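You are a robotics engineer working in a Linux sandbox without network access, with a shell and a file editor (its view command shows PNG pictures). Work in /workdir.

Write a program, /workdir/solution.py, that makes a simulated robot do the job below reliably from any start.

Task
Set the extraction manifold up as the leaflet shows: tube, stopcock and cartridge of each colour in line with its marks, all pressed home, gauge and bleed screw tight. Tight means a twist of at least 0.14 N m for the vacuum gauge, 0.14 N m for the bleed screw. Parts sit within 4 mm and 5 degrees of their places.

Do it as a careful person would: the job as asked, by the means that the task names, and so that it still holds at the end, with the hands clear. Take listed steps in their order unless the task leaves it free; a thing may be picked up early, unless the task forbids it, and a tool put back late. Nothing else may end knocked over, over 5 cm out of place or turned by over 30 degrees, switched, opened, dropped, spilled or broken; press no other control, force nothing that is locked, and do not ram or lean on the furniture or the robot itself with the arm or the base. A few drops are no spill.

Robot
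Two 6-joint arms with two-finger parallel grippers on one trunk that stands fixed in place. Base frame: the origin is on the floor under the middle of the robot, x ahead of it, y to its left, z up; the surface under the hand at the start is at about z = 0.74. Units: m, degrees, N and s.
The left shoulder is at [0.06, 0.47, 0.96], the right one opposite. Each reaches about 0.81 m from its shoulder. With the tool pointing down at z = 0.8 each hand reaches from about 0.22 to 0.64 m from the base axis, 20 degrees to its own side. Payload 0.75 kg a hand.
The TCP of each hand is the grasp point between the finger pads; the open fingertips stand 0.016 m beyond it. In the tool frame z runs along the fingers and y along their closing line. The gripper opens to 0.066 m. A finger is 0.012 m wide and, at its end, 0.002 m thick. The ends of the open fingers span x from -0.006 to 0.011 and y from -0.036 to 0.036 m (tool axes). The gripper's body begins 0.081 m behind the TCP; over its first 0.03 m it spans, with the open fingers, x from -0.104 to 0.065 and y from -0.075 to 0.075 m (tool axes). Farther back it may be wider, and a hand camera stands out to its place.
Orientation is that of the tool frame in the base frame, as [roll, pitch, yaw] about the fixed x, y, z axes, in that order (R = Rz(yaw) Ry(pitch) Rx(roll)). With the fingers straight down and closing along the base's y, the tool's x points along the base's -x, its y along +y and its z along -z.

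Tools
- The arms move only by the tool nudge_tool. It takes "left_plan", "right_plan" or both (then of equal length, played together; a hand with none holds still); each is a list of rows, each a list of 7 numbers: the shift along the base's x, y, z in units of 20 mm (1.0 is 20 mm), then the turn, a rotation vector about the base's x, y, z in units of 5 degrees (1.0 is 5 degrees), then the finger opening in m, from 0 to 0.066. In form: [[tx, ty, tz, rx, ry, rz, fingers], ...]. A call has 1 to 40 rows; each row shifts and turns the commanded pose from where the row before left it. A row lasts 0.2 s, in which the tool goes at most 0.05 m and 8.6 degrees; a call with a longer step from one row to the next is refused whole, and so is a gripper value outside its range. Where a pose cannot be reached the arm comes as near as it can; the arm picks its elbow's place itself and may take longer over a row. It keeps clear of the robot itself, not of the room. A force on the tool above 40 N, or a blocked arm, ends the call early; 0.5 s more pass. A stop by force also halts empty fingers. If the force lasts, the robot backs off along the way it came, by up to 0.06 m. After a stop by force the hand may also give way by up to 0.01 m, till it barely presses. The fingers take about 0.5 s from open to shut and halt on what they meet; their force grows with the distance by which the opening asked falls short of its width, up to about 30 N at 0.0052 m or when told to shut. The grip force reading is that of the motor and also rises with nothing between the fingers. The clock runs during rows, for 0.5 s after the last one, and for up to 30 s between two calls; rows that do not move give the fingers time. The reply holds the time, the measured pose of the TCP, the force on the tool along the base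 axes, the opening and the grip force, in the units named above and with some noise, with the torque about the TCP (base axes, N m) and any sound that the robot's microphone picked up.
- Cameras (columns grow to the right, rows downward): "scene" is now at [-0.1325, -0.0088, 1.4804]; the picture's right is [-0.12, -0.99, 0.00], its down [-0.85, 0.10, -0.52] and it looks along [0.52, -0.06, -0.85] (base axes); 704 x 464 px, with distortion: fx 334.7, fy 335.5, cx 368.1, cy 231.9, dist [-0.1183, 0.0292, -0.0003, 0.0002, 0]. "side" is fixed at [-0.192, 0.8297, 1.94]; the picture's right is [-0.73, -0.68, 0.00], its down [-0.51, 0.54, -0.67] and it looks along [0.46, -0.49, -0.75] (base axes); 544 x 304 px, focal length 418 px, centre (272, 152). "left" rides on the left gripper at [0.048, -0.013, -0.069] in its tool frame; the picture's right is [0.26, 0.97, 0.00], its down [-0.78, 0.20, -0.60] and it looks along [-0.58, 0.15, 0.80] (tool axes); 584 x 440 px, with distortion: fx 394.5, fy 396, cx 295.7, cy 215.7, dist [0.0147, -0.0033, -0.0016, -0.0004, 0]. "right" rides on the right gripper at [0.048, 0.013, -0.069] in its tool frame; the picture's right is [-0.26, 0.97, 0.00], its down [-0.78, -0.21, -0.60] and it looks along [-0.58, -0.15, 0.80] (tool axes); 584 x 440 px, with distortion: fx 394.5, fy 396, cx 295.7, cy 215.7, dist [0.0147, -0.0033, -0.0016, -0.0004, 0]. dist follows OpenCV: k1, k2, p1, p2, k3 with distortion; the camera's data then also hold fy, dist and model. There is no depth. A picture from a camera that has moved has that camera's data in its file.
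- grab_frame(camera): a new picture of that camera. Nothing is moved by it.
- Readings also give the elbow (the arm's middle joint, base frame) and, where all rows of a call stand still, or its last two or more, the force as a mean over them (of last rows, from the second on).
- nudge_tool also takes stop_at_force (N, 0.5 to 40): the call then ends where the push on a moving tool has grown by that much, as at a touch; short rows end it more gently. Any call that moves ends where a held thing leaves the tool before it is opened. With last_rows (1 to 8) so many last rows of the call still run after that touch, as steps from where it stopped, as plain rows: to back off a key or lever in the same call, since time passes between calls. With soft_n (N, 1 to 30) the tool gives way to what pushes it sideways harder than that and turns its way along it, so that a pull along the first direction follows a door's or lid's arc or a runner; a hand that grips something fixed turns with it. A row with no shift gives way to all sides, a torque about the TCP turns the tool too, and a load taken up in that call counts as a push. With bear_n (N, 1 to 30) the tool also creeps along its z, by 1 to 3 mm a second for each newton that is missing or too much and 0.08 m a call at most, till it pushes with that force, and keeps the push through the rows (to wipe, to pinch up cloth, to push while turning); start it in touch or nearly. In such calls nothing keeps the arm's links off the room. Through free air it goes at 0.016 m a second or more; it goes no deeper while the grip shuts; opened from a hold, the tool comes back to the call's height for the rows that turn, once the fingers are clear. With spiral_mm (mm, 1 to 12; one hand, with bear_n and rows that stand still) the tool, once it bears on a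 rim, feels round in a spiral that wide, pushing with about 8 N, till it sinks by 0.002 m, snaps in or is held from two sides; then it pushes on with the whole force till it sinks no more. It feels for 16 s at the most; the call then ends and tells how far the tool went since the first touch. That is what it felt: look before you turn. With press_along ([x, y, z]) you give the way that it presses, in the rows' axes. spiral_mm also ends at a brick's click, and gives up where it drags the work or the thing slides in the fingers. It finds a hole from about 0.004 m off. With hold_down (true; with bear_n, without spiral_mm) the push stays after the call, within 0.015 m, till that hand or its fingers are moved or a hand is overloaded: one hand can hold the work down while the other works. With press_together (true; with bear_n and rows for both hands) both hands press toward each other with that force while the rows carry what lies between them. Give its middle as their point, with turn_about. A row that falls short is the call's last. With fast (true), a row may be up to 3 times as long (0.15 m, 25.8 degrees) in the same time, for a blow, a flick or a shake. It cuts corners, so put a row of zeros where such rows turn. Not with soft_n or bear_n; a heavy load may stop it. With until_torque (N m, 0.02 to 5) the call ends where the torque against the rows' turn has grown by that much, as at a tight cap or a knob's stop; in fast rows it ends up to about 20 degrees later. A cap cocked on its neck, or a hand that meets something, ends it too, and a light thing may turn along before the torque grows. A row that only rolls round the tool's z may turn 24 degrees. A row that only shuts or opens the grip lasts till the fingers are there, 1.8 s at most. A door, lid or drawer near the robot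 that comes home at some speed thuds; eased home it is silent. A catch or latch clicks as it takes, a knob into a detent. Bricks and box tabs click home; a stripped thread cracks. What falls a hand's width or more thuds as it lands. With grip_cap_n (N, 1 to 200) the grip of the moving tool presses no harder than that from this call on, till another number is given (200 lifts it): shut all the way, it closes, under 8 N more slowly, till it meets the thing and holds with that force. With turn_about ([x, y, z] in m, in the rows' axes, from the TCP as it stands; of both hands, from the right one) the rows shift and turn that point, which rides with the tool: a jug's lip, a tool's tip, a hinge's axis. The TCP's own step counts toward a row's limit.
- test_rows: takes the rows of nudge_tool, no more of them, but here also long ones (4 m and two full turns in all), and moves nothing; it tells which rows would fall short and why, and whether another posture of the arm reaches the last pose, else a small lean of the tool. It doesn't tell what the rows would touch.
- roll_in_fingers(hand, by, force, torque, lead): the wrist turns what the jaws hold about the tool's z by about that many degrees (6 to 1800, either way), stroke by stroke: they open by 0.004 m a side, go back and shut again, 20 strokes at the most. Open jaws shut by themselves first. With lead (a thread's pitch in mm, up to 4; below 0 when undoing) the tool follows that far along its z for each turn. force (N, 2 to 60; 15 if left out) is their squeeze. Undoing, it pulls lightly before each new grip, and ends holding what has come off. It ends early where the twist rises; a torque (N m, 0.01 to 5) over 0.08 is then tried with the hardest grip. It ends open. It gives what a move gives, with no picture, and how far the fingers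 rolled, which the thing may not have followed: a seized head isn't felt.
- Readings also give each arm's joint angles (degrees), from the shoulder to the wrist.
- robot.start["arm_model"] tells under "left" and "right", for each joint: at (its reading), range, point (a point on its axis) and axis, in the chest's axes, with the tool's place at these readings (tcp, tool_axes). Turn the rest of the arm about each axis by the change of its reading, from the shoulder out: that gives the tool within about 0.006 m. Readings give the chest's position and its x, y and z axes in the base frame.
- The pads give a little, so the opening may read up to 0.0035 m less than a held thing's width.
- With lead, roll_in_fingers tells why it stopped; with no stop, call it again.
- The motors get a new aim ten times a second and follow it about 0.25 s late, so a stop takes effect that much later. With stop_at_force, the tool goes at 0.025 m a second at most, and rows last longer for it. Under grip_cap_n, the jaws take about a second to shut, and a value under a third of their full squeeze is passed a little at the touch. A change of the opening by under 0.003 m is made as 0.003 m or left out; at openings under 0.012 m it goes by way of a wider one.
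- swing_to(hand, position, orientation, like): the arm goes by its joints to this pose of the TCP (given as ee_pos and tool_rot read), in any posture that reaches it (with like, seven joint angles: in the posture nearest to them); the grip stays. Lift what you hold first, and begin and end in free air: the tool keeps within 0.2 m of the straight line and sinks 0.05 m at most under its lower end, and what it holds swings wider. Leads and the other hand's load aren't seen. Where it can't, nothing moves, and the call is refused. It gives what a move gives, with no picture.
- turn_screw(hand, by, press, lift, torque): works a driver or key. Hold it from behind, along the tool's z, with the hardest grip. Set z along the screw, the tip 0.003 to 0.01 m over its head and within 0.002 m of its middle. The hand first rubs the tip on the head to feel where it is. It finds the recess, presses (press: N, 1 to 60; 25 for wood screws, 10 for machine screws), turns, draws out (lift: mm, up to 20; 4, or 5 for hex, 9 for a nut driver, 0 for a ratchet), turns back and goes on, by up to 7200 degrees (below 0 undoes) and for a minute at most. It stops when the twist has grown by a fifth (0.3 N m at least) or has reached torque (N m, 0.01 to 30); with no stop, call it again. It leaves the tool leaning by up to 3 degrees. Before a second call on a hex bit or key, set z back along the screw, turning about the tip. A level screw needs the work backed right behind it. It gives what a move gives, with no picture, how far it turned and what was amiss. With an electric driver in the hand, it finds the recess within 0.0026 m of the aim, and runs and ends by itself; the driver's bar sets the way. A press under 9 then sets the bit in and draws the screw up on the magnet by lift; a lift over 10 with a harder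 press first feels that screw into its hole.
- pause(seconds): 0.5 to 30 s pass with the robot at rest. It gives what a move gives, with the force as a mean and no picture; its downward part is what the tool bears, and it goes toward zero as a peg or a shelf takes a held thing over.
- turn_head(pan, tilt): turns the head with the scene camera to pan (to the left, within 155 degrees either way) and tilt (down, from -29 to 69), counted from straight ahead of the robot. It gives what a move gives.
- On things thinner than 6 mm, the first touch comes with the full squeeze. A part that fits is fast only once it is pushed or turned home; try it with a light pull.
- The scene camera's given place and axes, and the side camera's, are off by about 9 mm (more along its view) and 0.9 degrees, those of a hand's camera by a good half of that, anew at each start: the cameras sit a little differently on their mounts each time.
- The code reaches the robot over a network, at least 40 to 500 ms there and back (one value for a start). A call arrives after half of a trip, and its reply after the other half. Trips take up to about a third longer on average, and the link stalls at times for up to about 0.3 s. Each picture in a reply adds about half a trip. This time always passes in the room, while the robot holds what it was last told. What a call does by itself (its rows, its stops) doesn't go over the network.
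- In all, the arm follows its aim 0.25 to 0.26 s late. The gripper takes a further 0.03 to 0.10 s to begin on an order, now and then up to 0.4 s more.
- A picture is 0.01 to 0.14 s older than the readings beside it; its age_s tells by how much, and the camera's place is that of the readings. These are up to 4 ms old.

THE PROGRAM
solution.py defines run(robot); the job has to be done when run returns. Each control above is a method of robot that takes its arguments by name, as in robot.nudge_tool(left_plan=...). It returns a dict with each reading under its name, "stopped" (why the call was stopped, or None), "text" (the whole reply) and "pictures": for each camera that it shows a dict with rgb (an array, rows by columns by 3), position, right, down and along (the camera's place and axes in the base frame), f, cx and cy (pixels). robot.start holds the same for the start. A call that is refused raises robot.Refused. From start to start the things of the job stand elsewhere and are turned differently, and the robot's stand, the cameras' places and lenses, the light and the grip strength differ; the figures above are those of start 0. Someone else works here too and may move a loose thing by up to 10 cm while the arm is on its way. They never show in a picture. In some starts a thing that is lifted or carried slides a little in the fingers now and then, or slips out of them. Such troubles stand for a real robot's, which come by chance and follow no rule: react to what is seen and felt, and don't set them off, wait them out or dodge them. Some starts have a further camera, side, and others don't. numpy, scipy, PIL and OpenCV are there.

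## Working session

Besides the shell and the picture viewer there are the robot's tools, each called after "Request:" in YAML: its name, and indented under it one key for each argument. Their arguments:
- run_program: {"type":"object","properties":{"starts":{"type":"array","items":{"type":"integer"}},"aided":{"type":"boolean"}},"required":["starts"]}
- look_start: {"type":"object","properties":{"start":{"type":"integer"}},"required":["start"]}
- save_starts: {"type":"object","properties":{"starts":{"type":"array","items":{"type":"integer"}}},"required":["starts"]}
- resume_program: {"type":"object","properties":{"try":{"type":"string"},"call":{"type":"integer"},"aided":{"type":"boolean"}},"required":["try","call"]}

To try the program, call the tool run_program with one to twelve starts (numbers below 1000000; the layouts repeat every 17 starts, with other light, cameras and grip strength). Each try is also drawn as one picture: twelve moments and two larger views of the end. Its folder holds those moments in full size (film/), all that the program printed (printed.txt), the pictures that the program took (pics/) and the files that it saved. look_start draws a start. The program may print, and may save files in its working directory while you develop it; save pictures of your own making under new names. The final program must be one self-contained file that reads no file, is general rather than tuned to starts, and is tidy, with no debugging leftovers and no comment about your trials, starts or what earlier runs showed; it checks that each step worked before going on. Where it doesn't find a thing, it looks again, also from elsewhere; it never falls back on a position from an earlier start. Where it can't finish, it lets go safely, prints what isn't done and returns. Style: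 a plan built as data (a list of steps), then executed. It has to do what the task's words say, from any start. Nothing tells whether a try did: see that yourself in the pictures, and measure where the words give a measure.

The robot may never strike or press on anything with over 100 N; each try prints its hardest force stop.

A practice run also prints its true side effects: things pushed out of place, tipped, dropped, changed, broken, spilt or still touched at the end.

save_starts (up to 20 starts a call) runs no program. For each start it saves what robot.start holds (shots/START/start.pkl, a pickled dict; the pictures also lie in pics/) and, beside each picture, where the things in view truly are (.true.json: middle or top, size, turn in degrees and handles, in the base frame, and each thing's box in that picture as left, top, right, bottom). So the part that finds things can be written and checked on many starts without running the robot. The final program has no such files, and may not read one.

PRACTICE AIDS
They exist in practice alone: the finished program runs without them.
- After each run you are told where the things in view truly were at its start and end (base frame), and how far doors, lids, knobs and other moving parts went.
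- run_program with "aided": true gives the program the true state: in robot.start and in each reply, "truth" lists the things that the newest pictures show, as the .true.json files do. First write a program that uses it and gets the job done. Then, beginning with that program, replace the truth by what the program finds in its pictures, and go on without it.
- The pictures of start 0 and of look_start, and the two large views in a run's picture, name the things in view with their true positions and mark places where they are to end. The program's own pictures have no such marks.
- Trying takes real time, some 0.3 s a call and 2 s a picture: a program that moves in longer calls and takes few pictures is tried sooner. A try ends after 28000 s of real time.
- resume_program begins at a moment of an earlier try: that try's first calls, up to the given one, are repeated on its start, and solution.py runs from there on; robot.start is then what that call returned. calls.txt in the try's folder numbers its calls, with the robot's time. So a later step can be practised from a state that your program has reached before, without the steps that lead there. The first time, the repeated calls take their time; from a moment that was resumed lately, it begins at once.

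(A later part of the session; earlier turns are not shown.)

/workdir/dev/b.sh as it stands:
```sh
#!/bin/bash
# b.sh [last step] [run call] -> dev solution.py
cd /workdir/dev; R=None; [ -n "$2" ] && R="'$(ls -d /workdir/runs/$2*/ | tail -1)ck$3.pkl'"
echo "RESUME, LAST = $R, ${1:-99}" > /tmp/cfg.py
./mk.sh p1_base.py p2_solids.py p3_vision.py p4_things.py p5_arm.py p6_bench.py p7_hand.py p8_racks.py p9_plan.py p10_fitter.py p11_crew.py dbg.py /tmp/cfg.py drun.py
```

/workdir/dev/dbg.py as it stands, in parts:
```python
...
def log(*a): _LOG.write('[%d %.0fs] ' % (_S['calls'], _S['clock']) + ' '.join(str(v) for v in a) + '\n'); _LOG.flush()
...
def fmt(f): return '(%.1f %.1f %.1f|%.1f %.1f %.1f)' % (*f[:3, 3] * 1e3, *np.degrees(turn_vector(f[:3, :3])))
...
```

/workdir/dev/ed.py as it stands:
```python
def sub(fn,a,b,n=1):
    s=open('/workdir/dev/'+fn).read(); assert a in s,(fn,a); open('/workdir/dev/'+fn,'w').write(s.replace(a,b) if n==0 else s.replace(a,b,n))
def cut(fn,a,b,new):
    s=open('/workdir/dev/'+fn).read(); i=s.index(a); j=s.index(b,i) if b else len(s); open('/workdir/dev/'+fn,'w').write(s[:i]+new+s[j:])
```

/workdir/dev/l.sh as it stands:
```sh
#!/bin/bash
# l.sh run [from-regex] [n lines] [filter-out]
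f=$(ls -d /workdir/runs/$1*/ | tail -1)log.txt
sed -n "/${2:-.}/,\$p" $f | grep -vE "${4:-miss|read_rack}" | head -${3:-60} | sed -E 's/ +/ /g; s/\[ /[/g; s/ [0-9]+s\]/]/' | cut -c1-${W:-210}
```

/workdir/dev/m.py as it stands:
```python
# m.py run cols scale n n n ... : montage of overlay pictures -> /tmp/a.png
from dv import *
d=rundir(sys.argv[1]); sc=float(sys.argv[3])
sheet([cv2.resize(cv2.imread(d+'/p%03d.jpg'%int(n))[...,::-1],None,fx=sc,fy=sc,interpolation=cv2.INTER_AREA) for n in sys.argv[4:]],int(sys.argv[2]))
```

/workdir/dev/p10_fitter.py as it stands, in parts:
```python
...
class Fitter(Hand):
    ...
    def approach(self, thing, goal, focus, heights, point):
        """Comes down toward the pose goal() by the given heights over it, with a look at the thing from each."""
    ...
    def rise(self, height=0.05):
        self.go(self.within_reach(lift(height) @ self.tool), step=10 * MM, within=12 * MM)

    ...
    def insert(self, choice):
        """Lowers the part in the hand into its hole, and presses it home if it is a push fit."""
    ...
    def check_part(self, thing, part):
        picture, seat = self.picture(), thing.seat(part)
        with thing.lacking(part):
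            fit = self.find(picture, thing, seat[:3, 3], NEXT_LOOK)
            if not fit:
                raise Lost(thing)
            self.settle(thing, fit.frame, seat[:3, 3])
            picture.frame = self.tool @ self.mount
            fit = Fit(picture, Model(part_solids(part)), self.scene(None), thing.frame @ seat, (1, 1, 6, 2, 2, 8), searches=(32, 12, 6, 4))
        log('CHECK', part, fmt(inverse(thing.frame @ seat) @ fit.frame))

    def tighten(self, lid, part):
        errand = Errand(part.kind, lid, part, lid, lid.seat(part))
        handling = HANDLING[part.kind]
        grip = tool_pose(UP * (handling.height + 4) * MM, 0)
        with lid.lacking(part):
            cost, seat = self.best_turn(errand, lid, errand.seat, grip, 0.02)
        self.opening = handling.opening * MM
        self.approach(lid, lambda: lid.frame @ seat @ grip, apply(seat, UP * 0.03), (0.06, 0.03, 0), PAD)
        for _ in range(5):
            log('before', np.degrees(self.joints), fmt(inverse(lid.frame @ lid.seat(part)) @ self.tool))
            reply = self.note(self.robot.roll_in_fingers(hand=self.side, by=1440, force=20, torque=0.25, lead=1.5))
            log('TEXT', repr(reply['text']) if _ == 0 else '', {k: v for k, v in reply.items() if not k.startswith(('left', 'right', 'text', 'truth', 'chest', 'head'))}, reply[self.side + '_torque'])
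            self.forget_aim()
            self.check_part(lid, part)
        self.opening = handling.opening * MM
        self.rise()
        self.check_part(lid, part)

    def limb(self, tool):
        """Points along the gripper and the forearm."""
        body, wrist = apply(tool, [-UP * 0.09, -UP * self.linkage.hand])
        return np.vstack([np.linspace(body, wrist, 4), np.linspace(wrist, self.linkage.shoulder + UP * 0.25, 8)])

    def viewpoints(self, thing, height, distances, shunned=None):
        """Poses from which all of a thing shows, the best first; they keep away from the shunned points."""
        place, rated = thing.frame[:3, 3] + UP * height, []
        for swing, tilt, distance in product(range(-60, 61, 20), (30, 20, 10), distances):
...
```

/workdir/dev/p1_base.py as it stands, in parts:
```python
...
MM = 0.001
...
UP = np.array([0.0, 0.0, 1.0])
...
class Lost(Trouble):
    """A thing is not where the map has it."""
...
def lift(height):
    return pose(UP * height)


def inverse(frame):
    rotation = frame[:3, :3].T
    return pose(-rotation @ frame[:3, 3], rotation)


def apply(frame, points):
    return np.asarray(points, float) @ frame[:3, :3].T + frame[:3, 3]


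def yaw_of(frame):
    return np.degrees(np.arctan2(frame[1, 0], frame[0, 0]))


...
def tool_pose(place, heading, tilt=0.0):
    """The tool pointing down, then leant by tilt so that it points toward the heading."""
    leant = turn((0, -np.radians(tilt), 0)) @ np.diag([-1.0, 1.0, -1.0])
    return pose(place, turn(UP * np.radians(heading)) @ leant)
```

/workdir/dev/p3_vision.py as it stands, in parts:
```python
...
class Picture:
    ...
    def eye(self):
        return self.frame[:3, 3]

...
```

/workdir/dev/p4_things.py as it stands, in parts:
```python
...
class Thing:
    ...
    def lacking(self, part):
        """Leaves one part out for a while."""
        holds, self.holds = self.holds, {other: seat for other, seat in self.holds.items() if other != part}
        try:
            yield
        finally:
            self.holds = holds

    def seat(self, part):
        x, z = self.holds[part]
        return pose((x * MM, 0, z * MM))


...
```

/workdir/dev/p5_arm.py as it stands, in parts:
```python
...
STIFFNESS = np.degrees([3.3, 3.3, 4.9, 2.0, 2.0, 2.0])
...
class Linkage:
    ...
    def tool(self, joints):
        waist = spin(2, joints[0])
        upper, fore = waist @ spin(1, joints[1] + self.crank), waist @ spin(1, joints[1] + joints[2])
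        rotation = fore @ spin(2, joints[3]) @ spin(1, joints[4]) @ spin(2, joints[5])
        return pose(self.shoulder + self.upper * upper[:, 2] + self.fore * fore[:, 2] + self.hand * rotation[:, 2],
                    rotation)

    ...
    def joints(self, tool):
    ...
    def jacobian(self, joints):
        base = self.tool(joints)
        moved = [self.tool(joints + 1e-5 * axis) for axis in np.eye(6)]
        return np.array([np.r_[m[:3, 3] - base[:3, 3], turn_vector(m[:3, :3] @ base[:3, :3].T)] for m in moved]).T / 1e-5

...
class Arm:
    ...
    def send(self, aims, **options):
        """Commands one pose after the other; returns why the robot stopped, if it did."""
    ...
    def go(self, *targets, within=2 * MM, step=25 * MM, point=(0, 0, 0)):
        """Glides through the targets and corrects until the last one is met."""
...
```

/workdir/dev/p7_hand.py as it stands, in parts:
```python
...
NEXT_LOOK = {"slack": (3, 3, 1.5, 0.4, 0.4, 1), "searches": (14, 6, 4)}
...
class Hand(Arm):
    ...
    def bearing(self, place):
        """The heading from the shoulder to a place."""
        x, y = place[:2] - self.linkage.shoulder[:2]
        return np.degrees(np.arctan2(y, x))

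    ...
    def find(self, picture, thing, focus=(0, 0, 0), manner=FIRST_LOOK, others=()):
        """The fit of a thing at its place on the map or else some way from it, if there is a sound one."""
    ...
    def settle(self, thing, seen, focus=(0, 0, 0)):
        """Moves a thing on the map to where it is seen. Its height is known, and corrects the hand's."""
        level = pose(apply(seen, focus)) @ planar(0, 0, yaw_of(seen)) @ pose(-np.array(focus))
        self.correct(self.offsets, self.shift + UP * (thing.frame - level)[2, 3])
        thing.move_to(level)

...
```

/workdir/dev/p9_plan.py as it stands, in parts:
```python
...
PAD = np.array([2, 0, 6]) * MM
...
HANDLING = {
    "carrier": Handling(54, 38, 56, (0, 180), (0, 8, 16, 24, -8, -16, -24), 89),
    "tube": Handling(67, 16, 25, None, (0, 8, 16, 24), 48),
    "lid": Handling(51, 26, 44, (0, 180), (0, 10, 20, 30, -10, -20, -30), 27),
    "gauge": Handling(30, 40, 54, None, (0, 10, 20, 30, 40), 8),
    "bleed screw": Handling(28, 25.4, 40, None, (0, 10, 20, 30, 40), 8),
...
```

```bash
cd /workdir/dev; W=1500 ./l.sh 027 . 200 'read_rack|miss|nudge|\] CK|fit p|link|unseen' | sed 's/ base .*//' | head -90
```

```text
[263] ###### 8 tighten the gauge
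[271] before [-56.922 26.627 87.139 -0.202 66.407 4.812] (0.0 0.9 33.2|45.9 -173.9 0.4)
[272] roll_ l 0 tighten<tighten {'hand': 'left', 'by': 1440, 'force': 20, 'torque': 0.25, 'lead': 1.5} F [2.9 -5.3 3.1] w38.7 z879.7 fingers rolled: 192.0 strokes: 5 stopped: the arm has no room for the strokes
[272] TEXT 'clock: 588.8\nleft_ee_pos: [0.315, 0.0863, 0.8797]\nleft_tool_rot: [-174.3, -0.3, -56.4]\nleft_contact_force: [2.9, -5.3, 3.1]\nleft_torque: [0.18, 0.21, 0.13]\nleft_grip_width: 0.0387\nleft_finger_force: 19.3\nleft_joint angles: [58.8, 26.4, 0.0, 88.0, -6.2, 65.7, -175.0]\nleft_elbow: [0.157, 0.31, 1.2021]\nright_ee_pos: [0.3033, -0.4639, 1.0341]\nright_tool_rot: [177.8, 1.4, -179.0]\nright_contact_force: [-1.2, -0.1, -0.1]\nright_torque: [0.01, 0.02, 0.0]\nright_grip_width: 0.0542\nright_finger_force: 0.0\nright_joint angles: [-0.4, -22.6, 0.0, 117.6, 2.2, 83.7, -1.6]\nright_elbow: [0.0, -0.4699, 1.2601]\nchest position: [-0.0, -0.0001, 0.9601]\nchest axes: [[1.0, 0.0, 0.0], [0.0, 1.0, 0.0], [0.0, 0.0, 1.0]]\nhead pan, tilt: [0.0, 45.1]\nfingers rolled: 192.0\nstrokes: 5\nstopped: the arm has no room for the strokes' {'stopped': 'the arm has no room for the strokes', 'clock': 588.8, 'fingers rolled': 192.0, 'strokes': 5, 'pictures': {}} [0.18, 0.21, 0.13]
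[273] CHECK Part(kind='gauge', colour='black') (-0.4 0.4 4.6|-0.5 -0.3 -0.0)
[273] before [-57.345 26.357 87.764 0.203 65.912 174.631] (0.5 1.3 31.3|-169.5 -60.2 0.1)
[274] roll_ l 0 tighten<tighten {'hand': 'left', 'by': 1440, 'force': 20, 'torque': 0.25, 'lead': 1.5} F [-0.8 2.4 -0.3] w65.9 z863.0 fingers rolled: 39.0 strokes: 4 stopped: the twist at the wrist rose to the torque asked for
[274] TEXT {'stopped': 'the twist at the wrist rose to the torque asked for', 'clock': 671.8, 'fingers rolled': 39.0, 'strokes': 4, 'pictures': {}} [-0.14, -0.11, -0.06]
[275] CHECK Part(kind='gauge', colour='black') (-0.4 0.5 4.1|-0.7 -0.6 -0.0)
[275] before [-56.17 28.626 87.525 1.715 63.794 103.829] (-5.8 13.7 14.0|-101.2 -147.1 -0.9)
[276] roll_ l 0 tighten<tighten {'hand': 'left', 'by': 1440, 'force': 20, 'torque': 0.25, 'lead': 1.5} F [-0.6 0.7 -0.1] w51.5 z863.2 fingers rolled: 7.0 strokes: 2 stopped: the twist at the wrist rose to the torque asked for
[276] TEXT {'stopped': 'the twist at the wrist rose to the torque asked for', 'clock': 686.0, 'fingers rolled': 7.0, 'strokes': 2, 'pictures': {}} [-0.07, -0.09, 0.01]
[277] CHECK Part(kind='gauge', colour='black') (-0.2 0.1 3.7|-0.7 -0.4 -0.0)
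[277] before [-55.962 28.414 87.894 2.226 62.667 117.368] (-3.1 17.6 13.6|-117.2 -134.3 -2.3)
[278] roll_ l 0 tighten<tighten {'hand': 'left', 'by': 1440, 'force': 20, 'torque': 0.25, 'lead': 1.5} F [-1.8 1.5 0.1] w65.8 z863.5 fingers rolled: 12.0 strokes: 2 stopped: the twist at the wrist rose to the torque asked for
[278] TEXT {'stopped': 'the twist at the wrist rose to the torque asked for', 'clock': 733.9, 'fingers rolled': 12.0, 'strokes': 2, 'pictures': {}} [-0.15, -0.17, -0.07]
[279] CHECK Part(kind='gauge', colour='black') (1.0 -0.3 3.4|-0.5 -0.1 0.5)
[279] before [-55.843 29.181 86.56 2.863 64.557 106.347] (-6.8 19.5 13.0|-103.3 -144.3 -0.8)
[280] roll_ l 0 tighten<tighten {'hand': 'left', 'by': 1440, 'force': 20, 'torque': 0.25, 'lead': 1.5} F [-0.7 2.2 -1.2] w45.6 z863.8 fingers rolled: 8.0 strokes: 2 stopped: the twist at the wrist rose to the torque asked for
[280] TEXT {'stopped': 'the twist at the wrist rose to the torque asked for', 'clock': 748.6, 'fingers rolled': 8.0, 'strokes': 2, 'pictures': {}} [-0.16, -0.15, -0.09]
[281] CRASH Traceback (most recent call last): / 1905, in run / 1801, in tighten / 1602, in tighten / 1583, in check_part / <run_path>.Lost: the lid was not found / 
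```

```bash
cd /workdir/dev; cat > /tmp/e.py <<'E'
import sys; sys.path.insert(0,'/workdir/dev')
from ed import *
cut('p10_fitter.py','    def tighten(','    def limb','''    def tighten(self, lid, part):
        handling = HANDLING[part.kind]
        place = apply(lid.frame @ lid.seat(part), UP)
        grip = tool_pose(UP * (handling.height + 4) * MM, self.bearing(place) + 75 - yaw_of(lid.frame))
        self.opening = handling.opening * MM
        height = 6 * MM
        goal = lambda: lid.frame @ lid.seat(part) @ lift(height) @ grip
        x, z = lid.holds[part]; lid.holds[part] = (x, z + 6); height = 0
        self.approach(lid, goal, apply(lid.seat(part), UP * 0.03), (0.06, 0.03, 0), PAD)
        for stroke in range(7):
            self.grip(0)
            rest, give = self.linkage.joints(self.aim), -self.linkage.jacobian(self.joints)[2] / STIFFNESS
            q0 = self.joints[5]; out = []
            for k in range(6):
                stopped = self.send([self.linkage.tool(rest + give * 3 + np.eye(6)[5] * np.radians(25 * k + a)) for a in np.arange(2.5, 25.1, 2.5)], until_torque=0.25)
                out.append('%.0f:%.2f/%.0f/%.1f' % (np.degrees(self.joints[5] - q0), np.array(self.reply[self.side + '_torque']) @ self.tool[:3, 2], self.reply[self.side + '_contact_force'][2], self.tool[2, 3] * 1e3))
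                if stopped: break
            log('STROKE', *out, stopped)
            self.grip(handling.opening * MM)
            self.go(goal(), within=1.5 * MM)
            off = self.check_part(lid, part)
            lid.holds[part] = (x, lid.holds[part][1] + off[2, 3] / MM); log('z', lid.holds[part], fmt(lid.frame))
            self.go(goal(), within=1.5 * MM)
        self.rise()

''')
sub('p10_fitter.py',"@ seat) @ fit.frame))\n","@ seat) @ fit.frame))\n        return inverse(thing.frame @ seat) @ fit.frame\n")
sub('p10_fitter.py','''        with thing.lacking(part):
            fit = self.find(picture, thing, seat[:3, 3], NEXT_LOOK)
            if not fit:
                raise Lost(thing)
            self.settle(thing, fit.frame, seat[:3, 3])
''','''        fit = self.find(picture, thing, seat[:3, 3], NEXT_LOOK)
        if fit:
            self.settle(thing, fit.frame, seat[:3, 3])
        with thing.lacking(part):
''')
E
python /tmp/e.py; ./b.sh 11 026 263
```

```text
(no output)
```

Request:
resume_program:
  try: "026_start2"
  call: 263

```text
start 2: the program ran to its end; ended at 1029 s after 201 calls; force stops 0; side effects: none; picture: runs/028_start2/film.png
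truly, at the start (base frame, m): manifold tank middle [0.387, -0.079, 0.787], turned -160.0 degrees; tube carrier middle [0.265, 0.291, 0.782], turned -86.0 degrees; manifold lid middle [0.296, -0.337, 0.765], turned -88.0 degrees; red collection tube middle [0.42, 0.253, 0.781], turned -63.0 degrees; yellow collection tube middle [0.37, 0.352, 0.781], turned -63.0 degrees; green collection tube middle [0.436, 0.22, 0.781], turned -63.0 degrees; blue collection tube middle [0.386, 0.319, 0.781], turned -63.0 degrees; purple collection tube middle [0.403, 0.286, 0.781], turned -63.0 degrees; red stopcock middle [0.41, -0.357, 0.766], turned -96.0 degrees; red cartridge middle [0.515, 0.328, 0.781], turned -87.0 degrees; yellow stopcock middle [0.405, -0.394, 0.766], turned -96.0 degrees; yellow cartridge middle [0.521, 0.217, 0.781], turned -87.0 degrees; green stopcock middle [0.418, -0.284, 0.766], turned -96.0 degrees; green cartridge middle [0.517, 0.291, 0.781], turned -87.0 degrees; blue stopcock middle [0.401, -0.431, 0.766], turned -96.0 degrees; blue cartridge middle [0.513, 0.365, 0.781], turned -87.0 degrees
truly, at the end (base frame, m): manifold tank middle [0.309, -0.026, 0.787], turned -91.0 degrees; tube carrier middle [0.31, -0.026, 0.788], turned -91.0 degrees; manifold lid middle [0.308, -0.034, 0.832], turned -91.0 degrees; red stopcock middle [0.41, -0.357, 0.766], turned -96.0 degrees; red cartridge middle [0.515, 0.328, 0.781], turned -87.0 degrees; yellow stopcock middle [0.405, -0.394, 0.766], turned -96.0 degrees; yellow cartridge middle [0.521, 0.217, 0.781], turned -87.0 degrees; green stopcock middle [0.418, -0.284, 0.766], turned -96.0 degrees; green cartridge middle [0.517, 0.291, 0.781], turned -87.0 degrees; blue stopcock middle [0.401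, -0.431, 0.766], turned -96.0 degrees; blue cartridge middle [0.513, 0.365, 0.781], turned -87.0 degrees; purple stopcock middle [0.414, -0.32, 0.766], turned -96.0 degrees; purple cartridge middle [0.519, 0.254, 0.781], turned -87.0 degrees; vacuum gauge middle [0.31, 0.088, 0.867], turned 16.0 degrees; bleed screw middle [0.307, -0.144, 0.867], turned 2.0 degrees; stopcock holder middle [0.414, -0.358, 0.748], turned -96.0 degrees
```

```bash
cd /workdir/dev; W=250 ./l.sh 028 . 200 'read_rack|miss|nudge|\] CK|fit p|link|unseen' | sed 's/ base .*//; s/Part(.*)) / /' | head -90
```

```text
[263] ###### 8 tighten the gauge
[277] STROKE 25:-0.09/8/888.5 50:-0.07/8/888.5 75:-0.11/13/888.4 100:-0.09/11/888.2 125:-0.12/13/888.0 150:-0.05/9/887.9 None
[283] CHECK Part(kind='gauge', colour='black') (0.1 -0.2 -1.9|-0.4 -0.0 0.0)
[283] z (np.float64(-116.0), np.float64(46.14994444345317)) (312.7 -28.5 807.0|-0.0 -0.0 -90.9)
[291] STROKE 25:-0.04/2/887.7 50:-0.01/1/887.5 75:-0.04/4/887.5 101:-0.04/0/887.3 125:-0.03/0/887.2 150:-0.01/0/887.3 None
[295] CHECK Part(kind='gauge', colour='black') (0.0 -0.2 -0.8|-0.5 -0.1 0.0)
[295] z (np.float64(-116.0), np.float64(45.341454494487635)) (312.4 -28.3 807.0|-0.0 -0.0 -90.9)
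[303] STROKE 25:-0.01/0/886.7 50:-0.02/0/886.5 75:-0.03/-1/886.4 100:-0.02/0/886.5 125:-0.03/0/887.6 150:-0.06/0/888.0 None
[306] CHECK Part(kind='gauge', colour='black') (0.1 -0.2 -0.4|-0.4 -0.2 0.0)
[306] z (np.float64(-116.0), np.float64(44.925076304920445)) (311.3 -28.6 807.0|-0.0 -0.0 -91.1)
[314] STROKE 25:-0.12/14/887.1 50:-0.03/7/887.1 75:-0.05/6/886.7 100:-0.05/6/886.7 125:-0.06/6/886.8 150:-0.12/6/886.7 None
[317] CHECK Part(kind='gauge', colour='black') (0.0 -0.1 -0.9|-0.5 -0.2 0.0)
[317] z (np.float64(-116.0), np.float64(44.059839625640485)) (311.1 -29.5 807.0|-0.0 -0.0 -91.2)
[325] STROKE 25:-0.04/4/885.2 50:-0.06/3/885.2 75:-0.06/4/885.1 100:-0.04/3/885.1 125:-0.08/2/885.3 150:-0.06/8/885.3 None
[328] CHECK Part(kind='gauge', colour='black') (0.1 -0.2 -0.0|-0.4 -0.1 0.0)
[328] z (np.float64(-116.0), np.float64(44.04797474262641)) (311.8 -30.0 807.0|-0.0 -0.0 -91.3)
[336] STROKE 25:-0.01/5/884.8 50:-0.07/6/884.7 75:-0.07/5/884.8 101:-0.06/4/884.9 126:-0.07/6/884.9 150:-0.10/6/884.9 None
[339] CHECK Part(kind='gauge', colour='black') (0.1 -0.1 -0.9|-0.5 -0.1 0.0)
[339] z (np.float64(-116.0), np.float64(43.102983297149194)) (312.0 -30.2 807.0|-0.0 -0.0 -91.3)
[347] STROKE 25:-0.08/9/883.9 50:-0.03/10/883.8 75:0.02/5/883.8 100:-0.05/6/883.8 125:-0.03/5/883.9 150:-0.07/4/883.9 None
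[350] CHECK Part(kind='gauge', colour='black') (0.1 -0.1 -0.5|-0.4 -0.2 0.0)
[350] z (np.float64(-116.0), np.float64(42.579037829131934)) (312.4 -31.1 807.0|-0.0 -0.0 -91.4)
[352] ###### 9 set the bleed screw into its thread
[352] ===== bleed screw right cost 0.00 tilt 0 turns 90 150
[370] over (0.1 0.2 10.6|0.0 0.1 0.0) grip (-0.5 0.8 34.3|0.3 175.6 -0.0)
[372] in (1.5 0.1 6.5|-0.1 3.5 0.0) grip (-2.2 0.2 34.8|0.4 171.3 -0.0)
[375] home (1.5 0.3 6.7|-0.1 3.4 0.1) grip (-2.2 0.1 34.7|0.5 171.1 0.1)
[379] CHECK Part(kind='bleed screw', colour='brass') (-0.1 0.1 6.9|-0.0 -0.1 0.0)
[379] ###### 10 tighten the bleed screw
[392] STROKE 25:-0.05/15/886.0 49:-0.08/13/886.0 74:-0.08/10/885.9 100:-0.10/11/885.8 125:-0.06/15/885.7 149:-0.08/9/885.6 None
[396] CHECK Part(kind='bleed screw', colour='brass') (0.1 0.1 0.5|-0.1 0.0 -0.0)
[396] z (np.float64(116.0), np.float64(48.54831963369784)) (311.8 -32.7 807.0|-0.0 -0.0 -91.6)
[404] STROKE 25:-0.06/0/888.1 50:-0.04/0/888.2 75:-0.03/0/888.5 100:-0.05/1/888.5 125:-0.03/-1/888.5 150:-0.04/-1/888.3 None
[407] CHECK Part(kind='bleed screw', colour='brass') (0.3 0.1 0.3|-0.3 0.6 -0.0)
[407] z (np.float64(116.0), np.float64(48.87057591569795)) (311.3 -32.6 807.0|-0.0 -0.0 -91.6)
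[415] STROKE 25:-0.13/8/888.3 50:-0.10/9/888.2 75:-0.09/6/888.3 100:-0.07/8/888.1 125:-0.05/7/888.0 150:-0.07/3/887.9 None
[418] CHECK Part(kind='bleed screw', colour='brass') (0.3 0.0 -0.8|-0.2 0.4 -0.0)
[418] z (np.float64(116.0), np.float64(48.07996063927074)) (311.6 -32.3 807.0|-0.0 -0.0 -91.7)
[426] STROKE 25:0.00/12/885.7 50:-0.05/13/885.6 75:-0.01/10/885.3 99:-0.06/13/885.2 125:-0.09/14/885.2 150:-0.07/10/885.1 None
[429] CHECK Part(kind='bleed screw', colour='brass') (0.2 0.1 -0.5|-0.1 0.5 -0.0)
[429] z (np.float64(116.0), np.float64(47.53106681933068)) (310.7 -32.9 807.0|-0.0 -0.0 -91.7)
[437] STROKE 24:-0.03/-0/886.0 49:-0.06/0/885.9 74:-0.05/2/885.8 99:-0.02/-1/885.7 125:-0.10/3/885.7 150:-0.01/0/885.6 None
[440] CHECK Part(kind='bleed screw', colour='brass') (0.2 0.0 -0.5|-0.2 0.3 -0.0)
[440] z (np.float64(116.0), np.float64(46.994165502875006)) (310.8 -33.8 807.0|-0.0 -0.0 -91.7)
[448] STROKE 25:-0.05/9/886.0 49:-0.12/14/885.8 74:-0.06/10/885.8 99:-0.09/12/885.7 125:-0.04/13/885.6 150:-0.11/11/885.2 None
[451] CHECK Part(kind='bleed screw', colour='brass') (0.2 -0.1 -0.5|-0.0 0.4 -0.0)
[451] z (np.float64(116.0), np.float64(46.48182110473205)) (311.4 -34.2 807.0|-0.0 -0.0 -92.0)
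[459] STROKE 24:0.00/-0/884.5 49:-0.09/1/884.4 74:-0.05/3/884.2 99:-0.07/-0/884.2 124:-0.07/1/884.3 150:-0.06/1/884.2 None
[462] CHECK Part(kind='bleed screw', colour='brass') (0.1 0.0 -0.7|-0.1 0.3 -0.0)
[462] z (np.float64(116.0), np.float64(45.80421245674456)) (309.8 -34.7 807.0|-0.0 -0.0 -91.4)
```

```bash
cd /workdir/dev; cat > /tmp/e.py <<'E'
import sys; sys.path.insert(0,'/workdir/dev')
from ed import *
cut('p10_fitter.py','        for stroke in range(7):','    def limb','''        for stroke in range(20):
            self.grip(0)
            rest, give = self.linkage.joints(self.aim), -self.linkage.jacobian(self.joints)[2] / STIFFNESS
            q0 = self.joints[5]; out = []
            def note(): out.append('%.0f:%.2f/%.0f' % (np.degrees(self.joints[5] - q0), np.array(self.reply[self.side + '_torque']) @ self.tool[:3, 2], self.reply[self.side + '_contact_force'][2]) + self.reply['text'].partition('heard')[2][:20])
            stopped = self.send([self.linkage.tool(rest + give * 2 + np.eye(6)[5] * np.radians(a)) for a in np.arange(4, 161, 4)], until_torque=0.15); note()
            if stopped:
                self.note(self.robot.pause(seconds=0.5)); note()
                rest = self.linkage.joints(self.aim)
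                for a in range(3, 60, 3):
                    self.send([self.linkage.tool(rest + np.eye(6)[5] * np.radians(a))] * 3); note()
                    if float(out[-1].split(':')[1].split('/')[0]) < -0.7: break
            log('STROKE', *out, stopped)
            self.grip(handling.opening * MM)
            self.go(goal(), within=1.5 * MM)
            off = self.check_part(lid, part)
            lid.holds[part] = (x, lid.holds[part][1] + off[2, 3] / MM); log('z', lid.holds[part], fmt(lid.frame))
            if stopped and lid.holds[part][1] < 44: break
            self.go(goal(), within=1.5 * MM)
        self.rise()

''')
E
python /tmp/e.py; ./b.sh 11 026 263
```

```text
(no output)
```

Request:
resume_program:
  try: "026_start2"
  call: 263

```text
start 2: the program ran to its end; ended at 1136 s after 206 calls; force stops 0; side effects: none; picture: runs/029_start2/film.png
truly, at the start (base frame, m): manifold tank middle [0.387, -0.079, 0.787], turned -160.0 degrees; tube carrier middle [0.265, 0.291, 0.782], turned -86.0 degrees; manifold lid middle [0.296, -0.337, 0.765], turned -88.0 degrees; red collection tube middle [0.42, 0.253, 0.781], turned -63.0 degrees; yellow collection tube middle [0.37, 0.352, 0.781], turned -63.0 degrees; green collection tube middle [0.436, 0.22, 0.781], turned -63.0 degrees; blue collection tube middle [0.386, 0.319, 0.781], turned -63.0 degrees; purple collection tube middle [0.403, 0.286, 0.781], turned -63.0 degrees; red stopcock middle [0.41, -0.357, 0.766], turned -96.0 degrees; red cartridge middle [0.515, 0.328, 0.781], turned -87.0 degrees; yellow stopcock middle [0.405, -0.394, 0.766], turned -96.0 degrees; yellow cartridge middle [0.521, 0.217, 0.781], turned -87.0 degrees; green stopcock middle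 [0.418, -0.284, 0.766], turned -96.0 degrees; green cartridge middle [0.517, 0.291, 0.781], turned -87.0 degrees; blue stopcock middle [0.401, -0.431, 0.766], turned -96.0 degrees; blue cartridge middle [0.513, 0.365, 0.781], turned -87.0 degrees
truly, at the end (base frame, m): manifold tank middle [0.308, -0.026, 0.787], turned -91.0 degrees; tube carrier middle [0.309, -0.026, 0.788], turned -91.0 degrees; manifold lid middle [0.308, -0.031, 0.832], turned -91.0 degrees; red stopcock middle [0.41, -0.357, 0.766], turned -96.0 degrees; red cartridge middle [0.515, 0.328, 0.781], turned -87.0 degrees; yellow stopcock middle [0.405, -0.394, 0.766], turned -96.0 degrees; yellow cartridge middle [0.521, 0.217, 0.781], turned -87.0 degrees; green stopcock middle [0.418, -0.284, 0.766], turned -96.0 degrees; green cartridge middle [0.517, 0.291, 0.781], turned -87.0 degrees; blue stopcock middle [0.401, -0.431, 0.766], turned -96.0 degrees; blue cartridge middle [0.513, 0.365, 0.781], turned -87.0 degrees; purple stopcock middle [0.414, -0.32, 0.766], turned -96.0 degrees; purple cartridge middle [0.519, 0.254, 0.781], turned -87.0 degrees; vacuum gauge middle [0.311, 0.091, 0.867], turned -54.0 degrees; bleed screw middle [0.305, -0.141, 0.864], turned 29.0 degrees; stopcock holder middle [0.414, -0.358, 0.748], turned -96.0 degrees
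```

```bash
cd /workdir/dev; W=450 ./l.sh 029 . 200 'read_rack|miss|nudge|\] CK|fit p|link|unseen|CHECK|pause' | sed -E 's/ base .*//; s/Part(.*)) / /; s/np.float64//g; s/\(\(-?116.0\), \(([0-9]+\.[0-9]).*/\1/' | paste - - | head -90
```

```text
sed: -e expression #1, char 30: Unmatched ) or \)
```

```bash
cd /workdir/dev; W=450 ./l.sh 029 . 200 'read_rack|miss|nudge|\] CK|fit p|link|unseen|CHECK|pause' | sed -E 's/np.float64//g; s/z \(\(-?116.0\), \(([0-9]+\.[0-9]).*/z \1/; s/^\[[0-9]+\] //; s/STROKE//; s/None//' | tr '\n' ' '
```

```text
###### 8 tighten the gauge  160:-0.07/0  z 46.4  160:-0.08/0  z 45.4  160:-0.02/-0  z 44.7  159:-0.03/0  z 44.1  160:0.01/0  z 43.8  160:-0.02/0  z 43.0  148:0.22/0 148:0.16/1 149:-0.21/-0 152:-0.27/2 155:-0.28/1 158:-0.30/-0 160:-0.37/2 162:-0.56/1 166:-0.50/-0 170:-0.38/-1 172:-0.51/-0 174:-0.66/1 177:-0.86/-0 stopped in row 38 (left hand): the torque grew by the amount asked; the commanded pose is now the measured one z 42.4 ###### 9 set the bleed screw into its thread ===== bleed screw right cost 0.00 tilt 0 turns 90 150 over (0.4 0.1 10.9|0.1 0.4 -0.1) grip (2.3 0.3 33.9|1.2 176.2 -0.3) in (-0.5 -1.2 8.1|-0.0 2.5 0.1) grip (1.9 0.4 33.4|1.7 173.3 -0.3) home (-0.1 -1.5 7.7|-0.1 2.1 0.4) grip (1.8 0.4 33.0|1.7 173.2 -0.4) ###### 10 tighten the bleed screw  160:-0.08/8  z 48.0  160:-0.01/5  z 47.8  161:-0.07/-0  z 47.3  161:-0.09/-2  z 46.8  160:-0.03/0  z 46.5  161:-0.11/0  z 46.5  161:0.01/1  z 44.9  160:-0.02/6  z 45.1  161:-0.08/-0  z 45.1  161:-0.07/1  z 43.3  161:-0.06/2  z 43.1  161:-0.07/4  z 42.7  161:-0.05/5  z 41.8  26:0.15/-2 26:0.15/-2 27:-0.28/2 30:-0.28/2 33:-0.28/3 36:-0.24/2 39:-0.25/0 42:-0.33/1 44:-0.40/1 47:-0.44/0 51:-0.40/3 54:-0.34/1 57:-0.31/2 60:-0.22/2 63:-0.27/2 66:-0.35/3 68:-0.42/1 71:-0.47/1 74:-0.36/2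 78:-0.35/0 81:-0.26/6 stopped in row 8 (right hand): the torque grew by the amount asked; the commanded pose is now the measured one z 41.8 
```

```bash
cd /workdir/dev
W=150 ./l.sh 026 '===== red stop' 24 'miss|TRUE|nudge'; python m.py 026 3 0.8 $(grep -A70 '===== red stop' ../runs/026*/log.txt | grep -o 'fit p[0-9]*' | uniq | sed 's/fit p//' | sed -n '3p;4p;5p;7p;9p;10p')
```

```text
[313] ===== red stopcock right cost 0.06 tilt 10 turns 0 0
[315] fit p130 find<look<approach<fetch s0.98 w0.98 d0.25 n410 ch [-0.3 0.2 2.8] [0.1 0. 0. ]
[317] fit p131 find<look<approach<fetch s0.97 w0.95 d0.18 n432 ch [0.6 -0.8 -0. ] [-0. -0.1 -0.1]
[319] fit p132 find<look<approach<fetch s0.92 w0.76 d0.30 n428 ch [-0.3 0.6 -0. ] [0.1 -0. 0. ]
[322] fit p133 regard_load<fetch<fit s0.67 w0.49 d1.60 n60 ch [0. 0.1 0.2] [0.5 0.3 -0. ]
[324] fit p134 regard_load<look<approach<insert s0.41 w0.26 d1.86 n60 ch [-0. 0.2 0.1] [0.5 0.3 -0. ]
[324] fit p134 regard_load<look<approach<insert s0.42 w0.11 d3.70 n61 ch [0.1 -0.2 0.5] [0.8 0.5 -0.2]
[324] fit p134 find<look<approach<insert s0.94 w0.83 d0.40 n352 ch [-0.5 1.2 -1.5] [-0.3 -0.1 0.1]
[326] fit p135 regard_load<look<approach<insert s0.42 w0.31 d1.84 n62 ch [0. -0. 0.] [-0. 0. -0.]
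[326] fit p135 regard_load<look<approach<insert s0.46 w0.11 d3.67 n62 ch [0. -0.1 0.1] [-0. 0.1 -0.1]
[326] fit p135 find<look<approach<insert s0.86 w0.58 d0.48 n302 ch [-0.3 0.2 -0.8] [-0. -0.1 -0. ]
[329] fit p136 regard_load<look<approach<insert s0.49 w0.36 d1.82 n62 ch [0. 0. 0.] [0.1 0.1 -0. ]
[329] fit p136 regard_load<look<approach<insert s0.49 w0.11 d3.57 n60 ch [0.1 -0.1 0.1] [0.1 0.2 -0.2]
[329] fit p136 find<look<approach<insert s0.88 w0.62 d0.39 n344 ch [0. -0. 0.2] [-0. -0. 0.1]
[329] over (-0.1 0.7 12.1|0.1 0.0 -0.1) grip (-0.4 0.8 34.6|-147.7 93.3 11.0)
[331] fit p137 regard_load<insert<fit s0.50 w0.35 d1.79 n60 ch [-0.1 0.1 0.2] [-0.6 -0.6 0.1]
[331] fit p137 regard_load<insert<fit s0.55 w0.11 d3.36 n57 ch [-0.2 0.1 0.1] [-1.2 -1. 0.9]
[331] in (-0.8 0.2 7.5|-1.1 -0.5 0.9) grip (-0.2 0.6 34.6|-146.3 94.1 13.3)
[334] SNAP True
[335] fit p138 regard_load<insert<fit s0.60 w0.43 d1.84 n58 ch [-0. 0.3 0.4] [0.5 0.3 0. ]
[335] home (0.4 0.1 1.0|-0.9 -0.7 0.9) grip (-0.2 0.3 34.2|-146.5 94.3 12.5)
[339] fit p139 find<check_part<insert<fit s0.93 w0.79 d0.39 n361 ch [0.7 -0. 0.3] [-0.2 -0. -0.1]
[339] fit p139 check_part<insert<fit s0.82 w0.35 d2.10 n38 ch [-0.3 0. 0.5] [0.1 -0.3 1. ]
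[339] CHECK Part(kind='stopcock', colour='red') (-0.3 0.0 0.5|0.1 -0.3 1.0)
```

View /tmp/a.png

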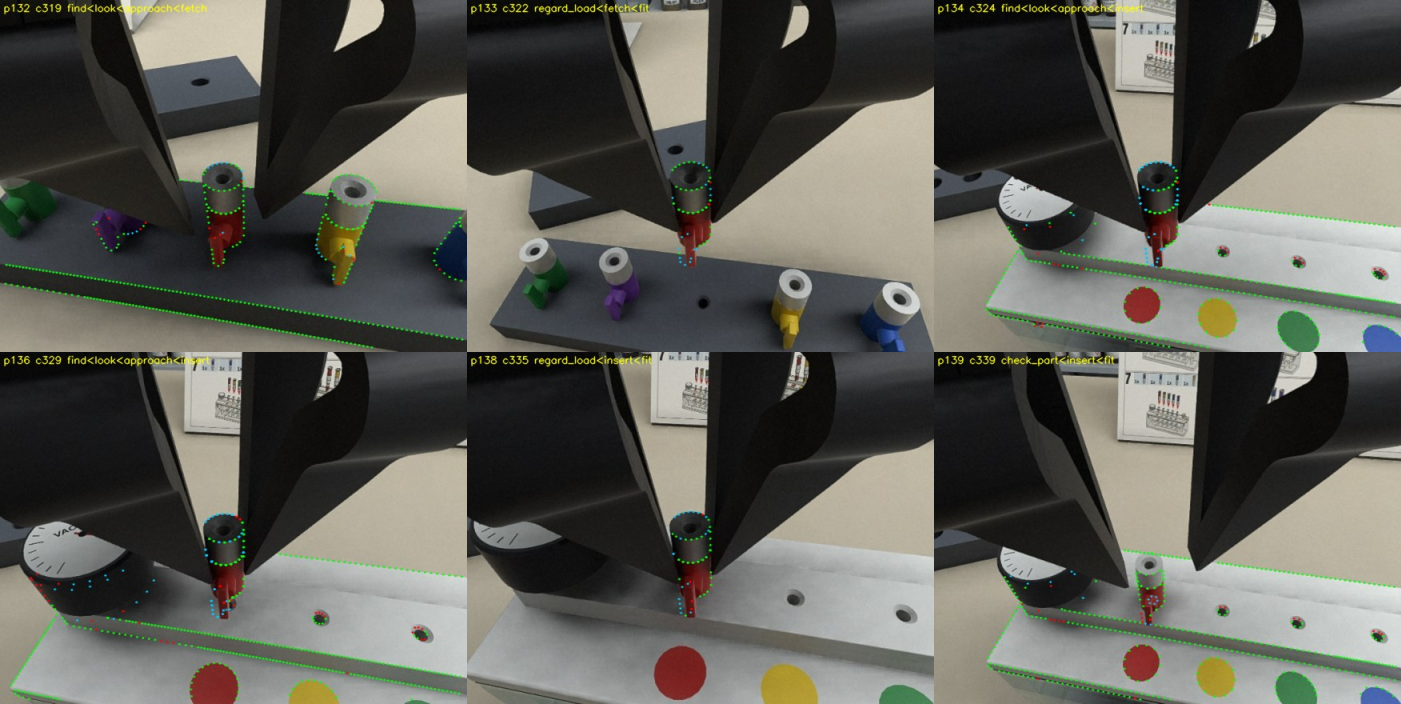

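```bash
cd /workdir; ls runs/026*/pics | sed -n '1,6p;$p'; ls runs/026*/pics | wc -l; du -sh runs/026*; df -h /workdir | tail -1; cat runs/026*/pics/$(ls runs/026*/pics | grep json | sed -n 8p) | cut -c1-600; grep -n grab runs/026*/calls.txt | sed -n '1,3p;$p'; grep 'fit p' runs/026*/log.txt | sed -n '1p;$p'
```

```text
245_left.json
245_left.png
248_right.json
248_right.png
251_right.json
251_right.png
533_left.png
212
69M	runs/026_start2
/dev/vda        252G  2.7G   79G   4% /
{"position": [0.2738, -0.0727, 0.9889], "right": [-0.9501, 0.2684, -0.1587], "down": [0.0934, 0.7305, 0.6764], "along": [0.2975, 0.6279, -0.7192], "f": 394.5, "cx": 295.7, "cy": 215.7, "fy": 396.0, "dist": [0.0147, -0.0033, -0.0016, -0.0004, 0], "model": "radial", "age_s": 0.087}
4:4 12.8 s grab_frame
6:6 18.7 s grab_frame
8:8 23.1 s grab_frame
480:480 1029.2 s grab_frame
[209 436s]    fit p87 find<look<approach<fetch s0.94 w0.65 d0.60 n202 ch [-1.2 -0.7  0.1] [-0.   0.3 -0.1]
[480 1029s]    fit p191 find<check_part<insert<fit s0.05 w0.01 d2.54 n352 ch [-4.2  0.8 -0.2] [ 0.   0.  -0.1]
```

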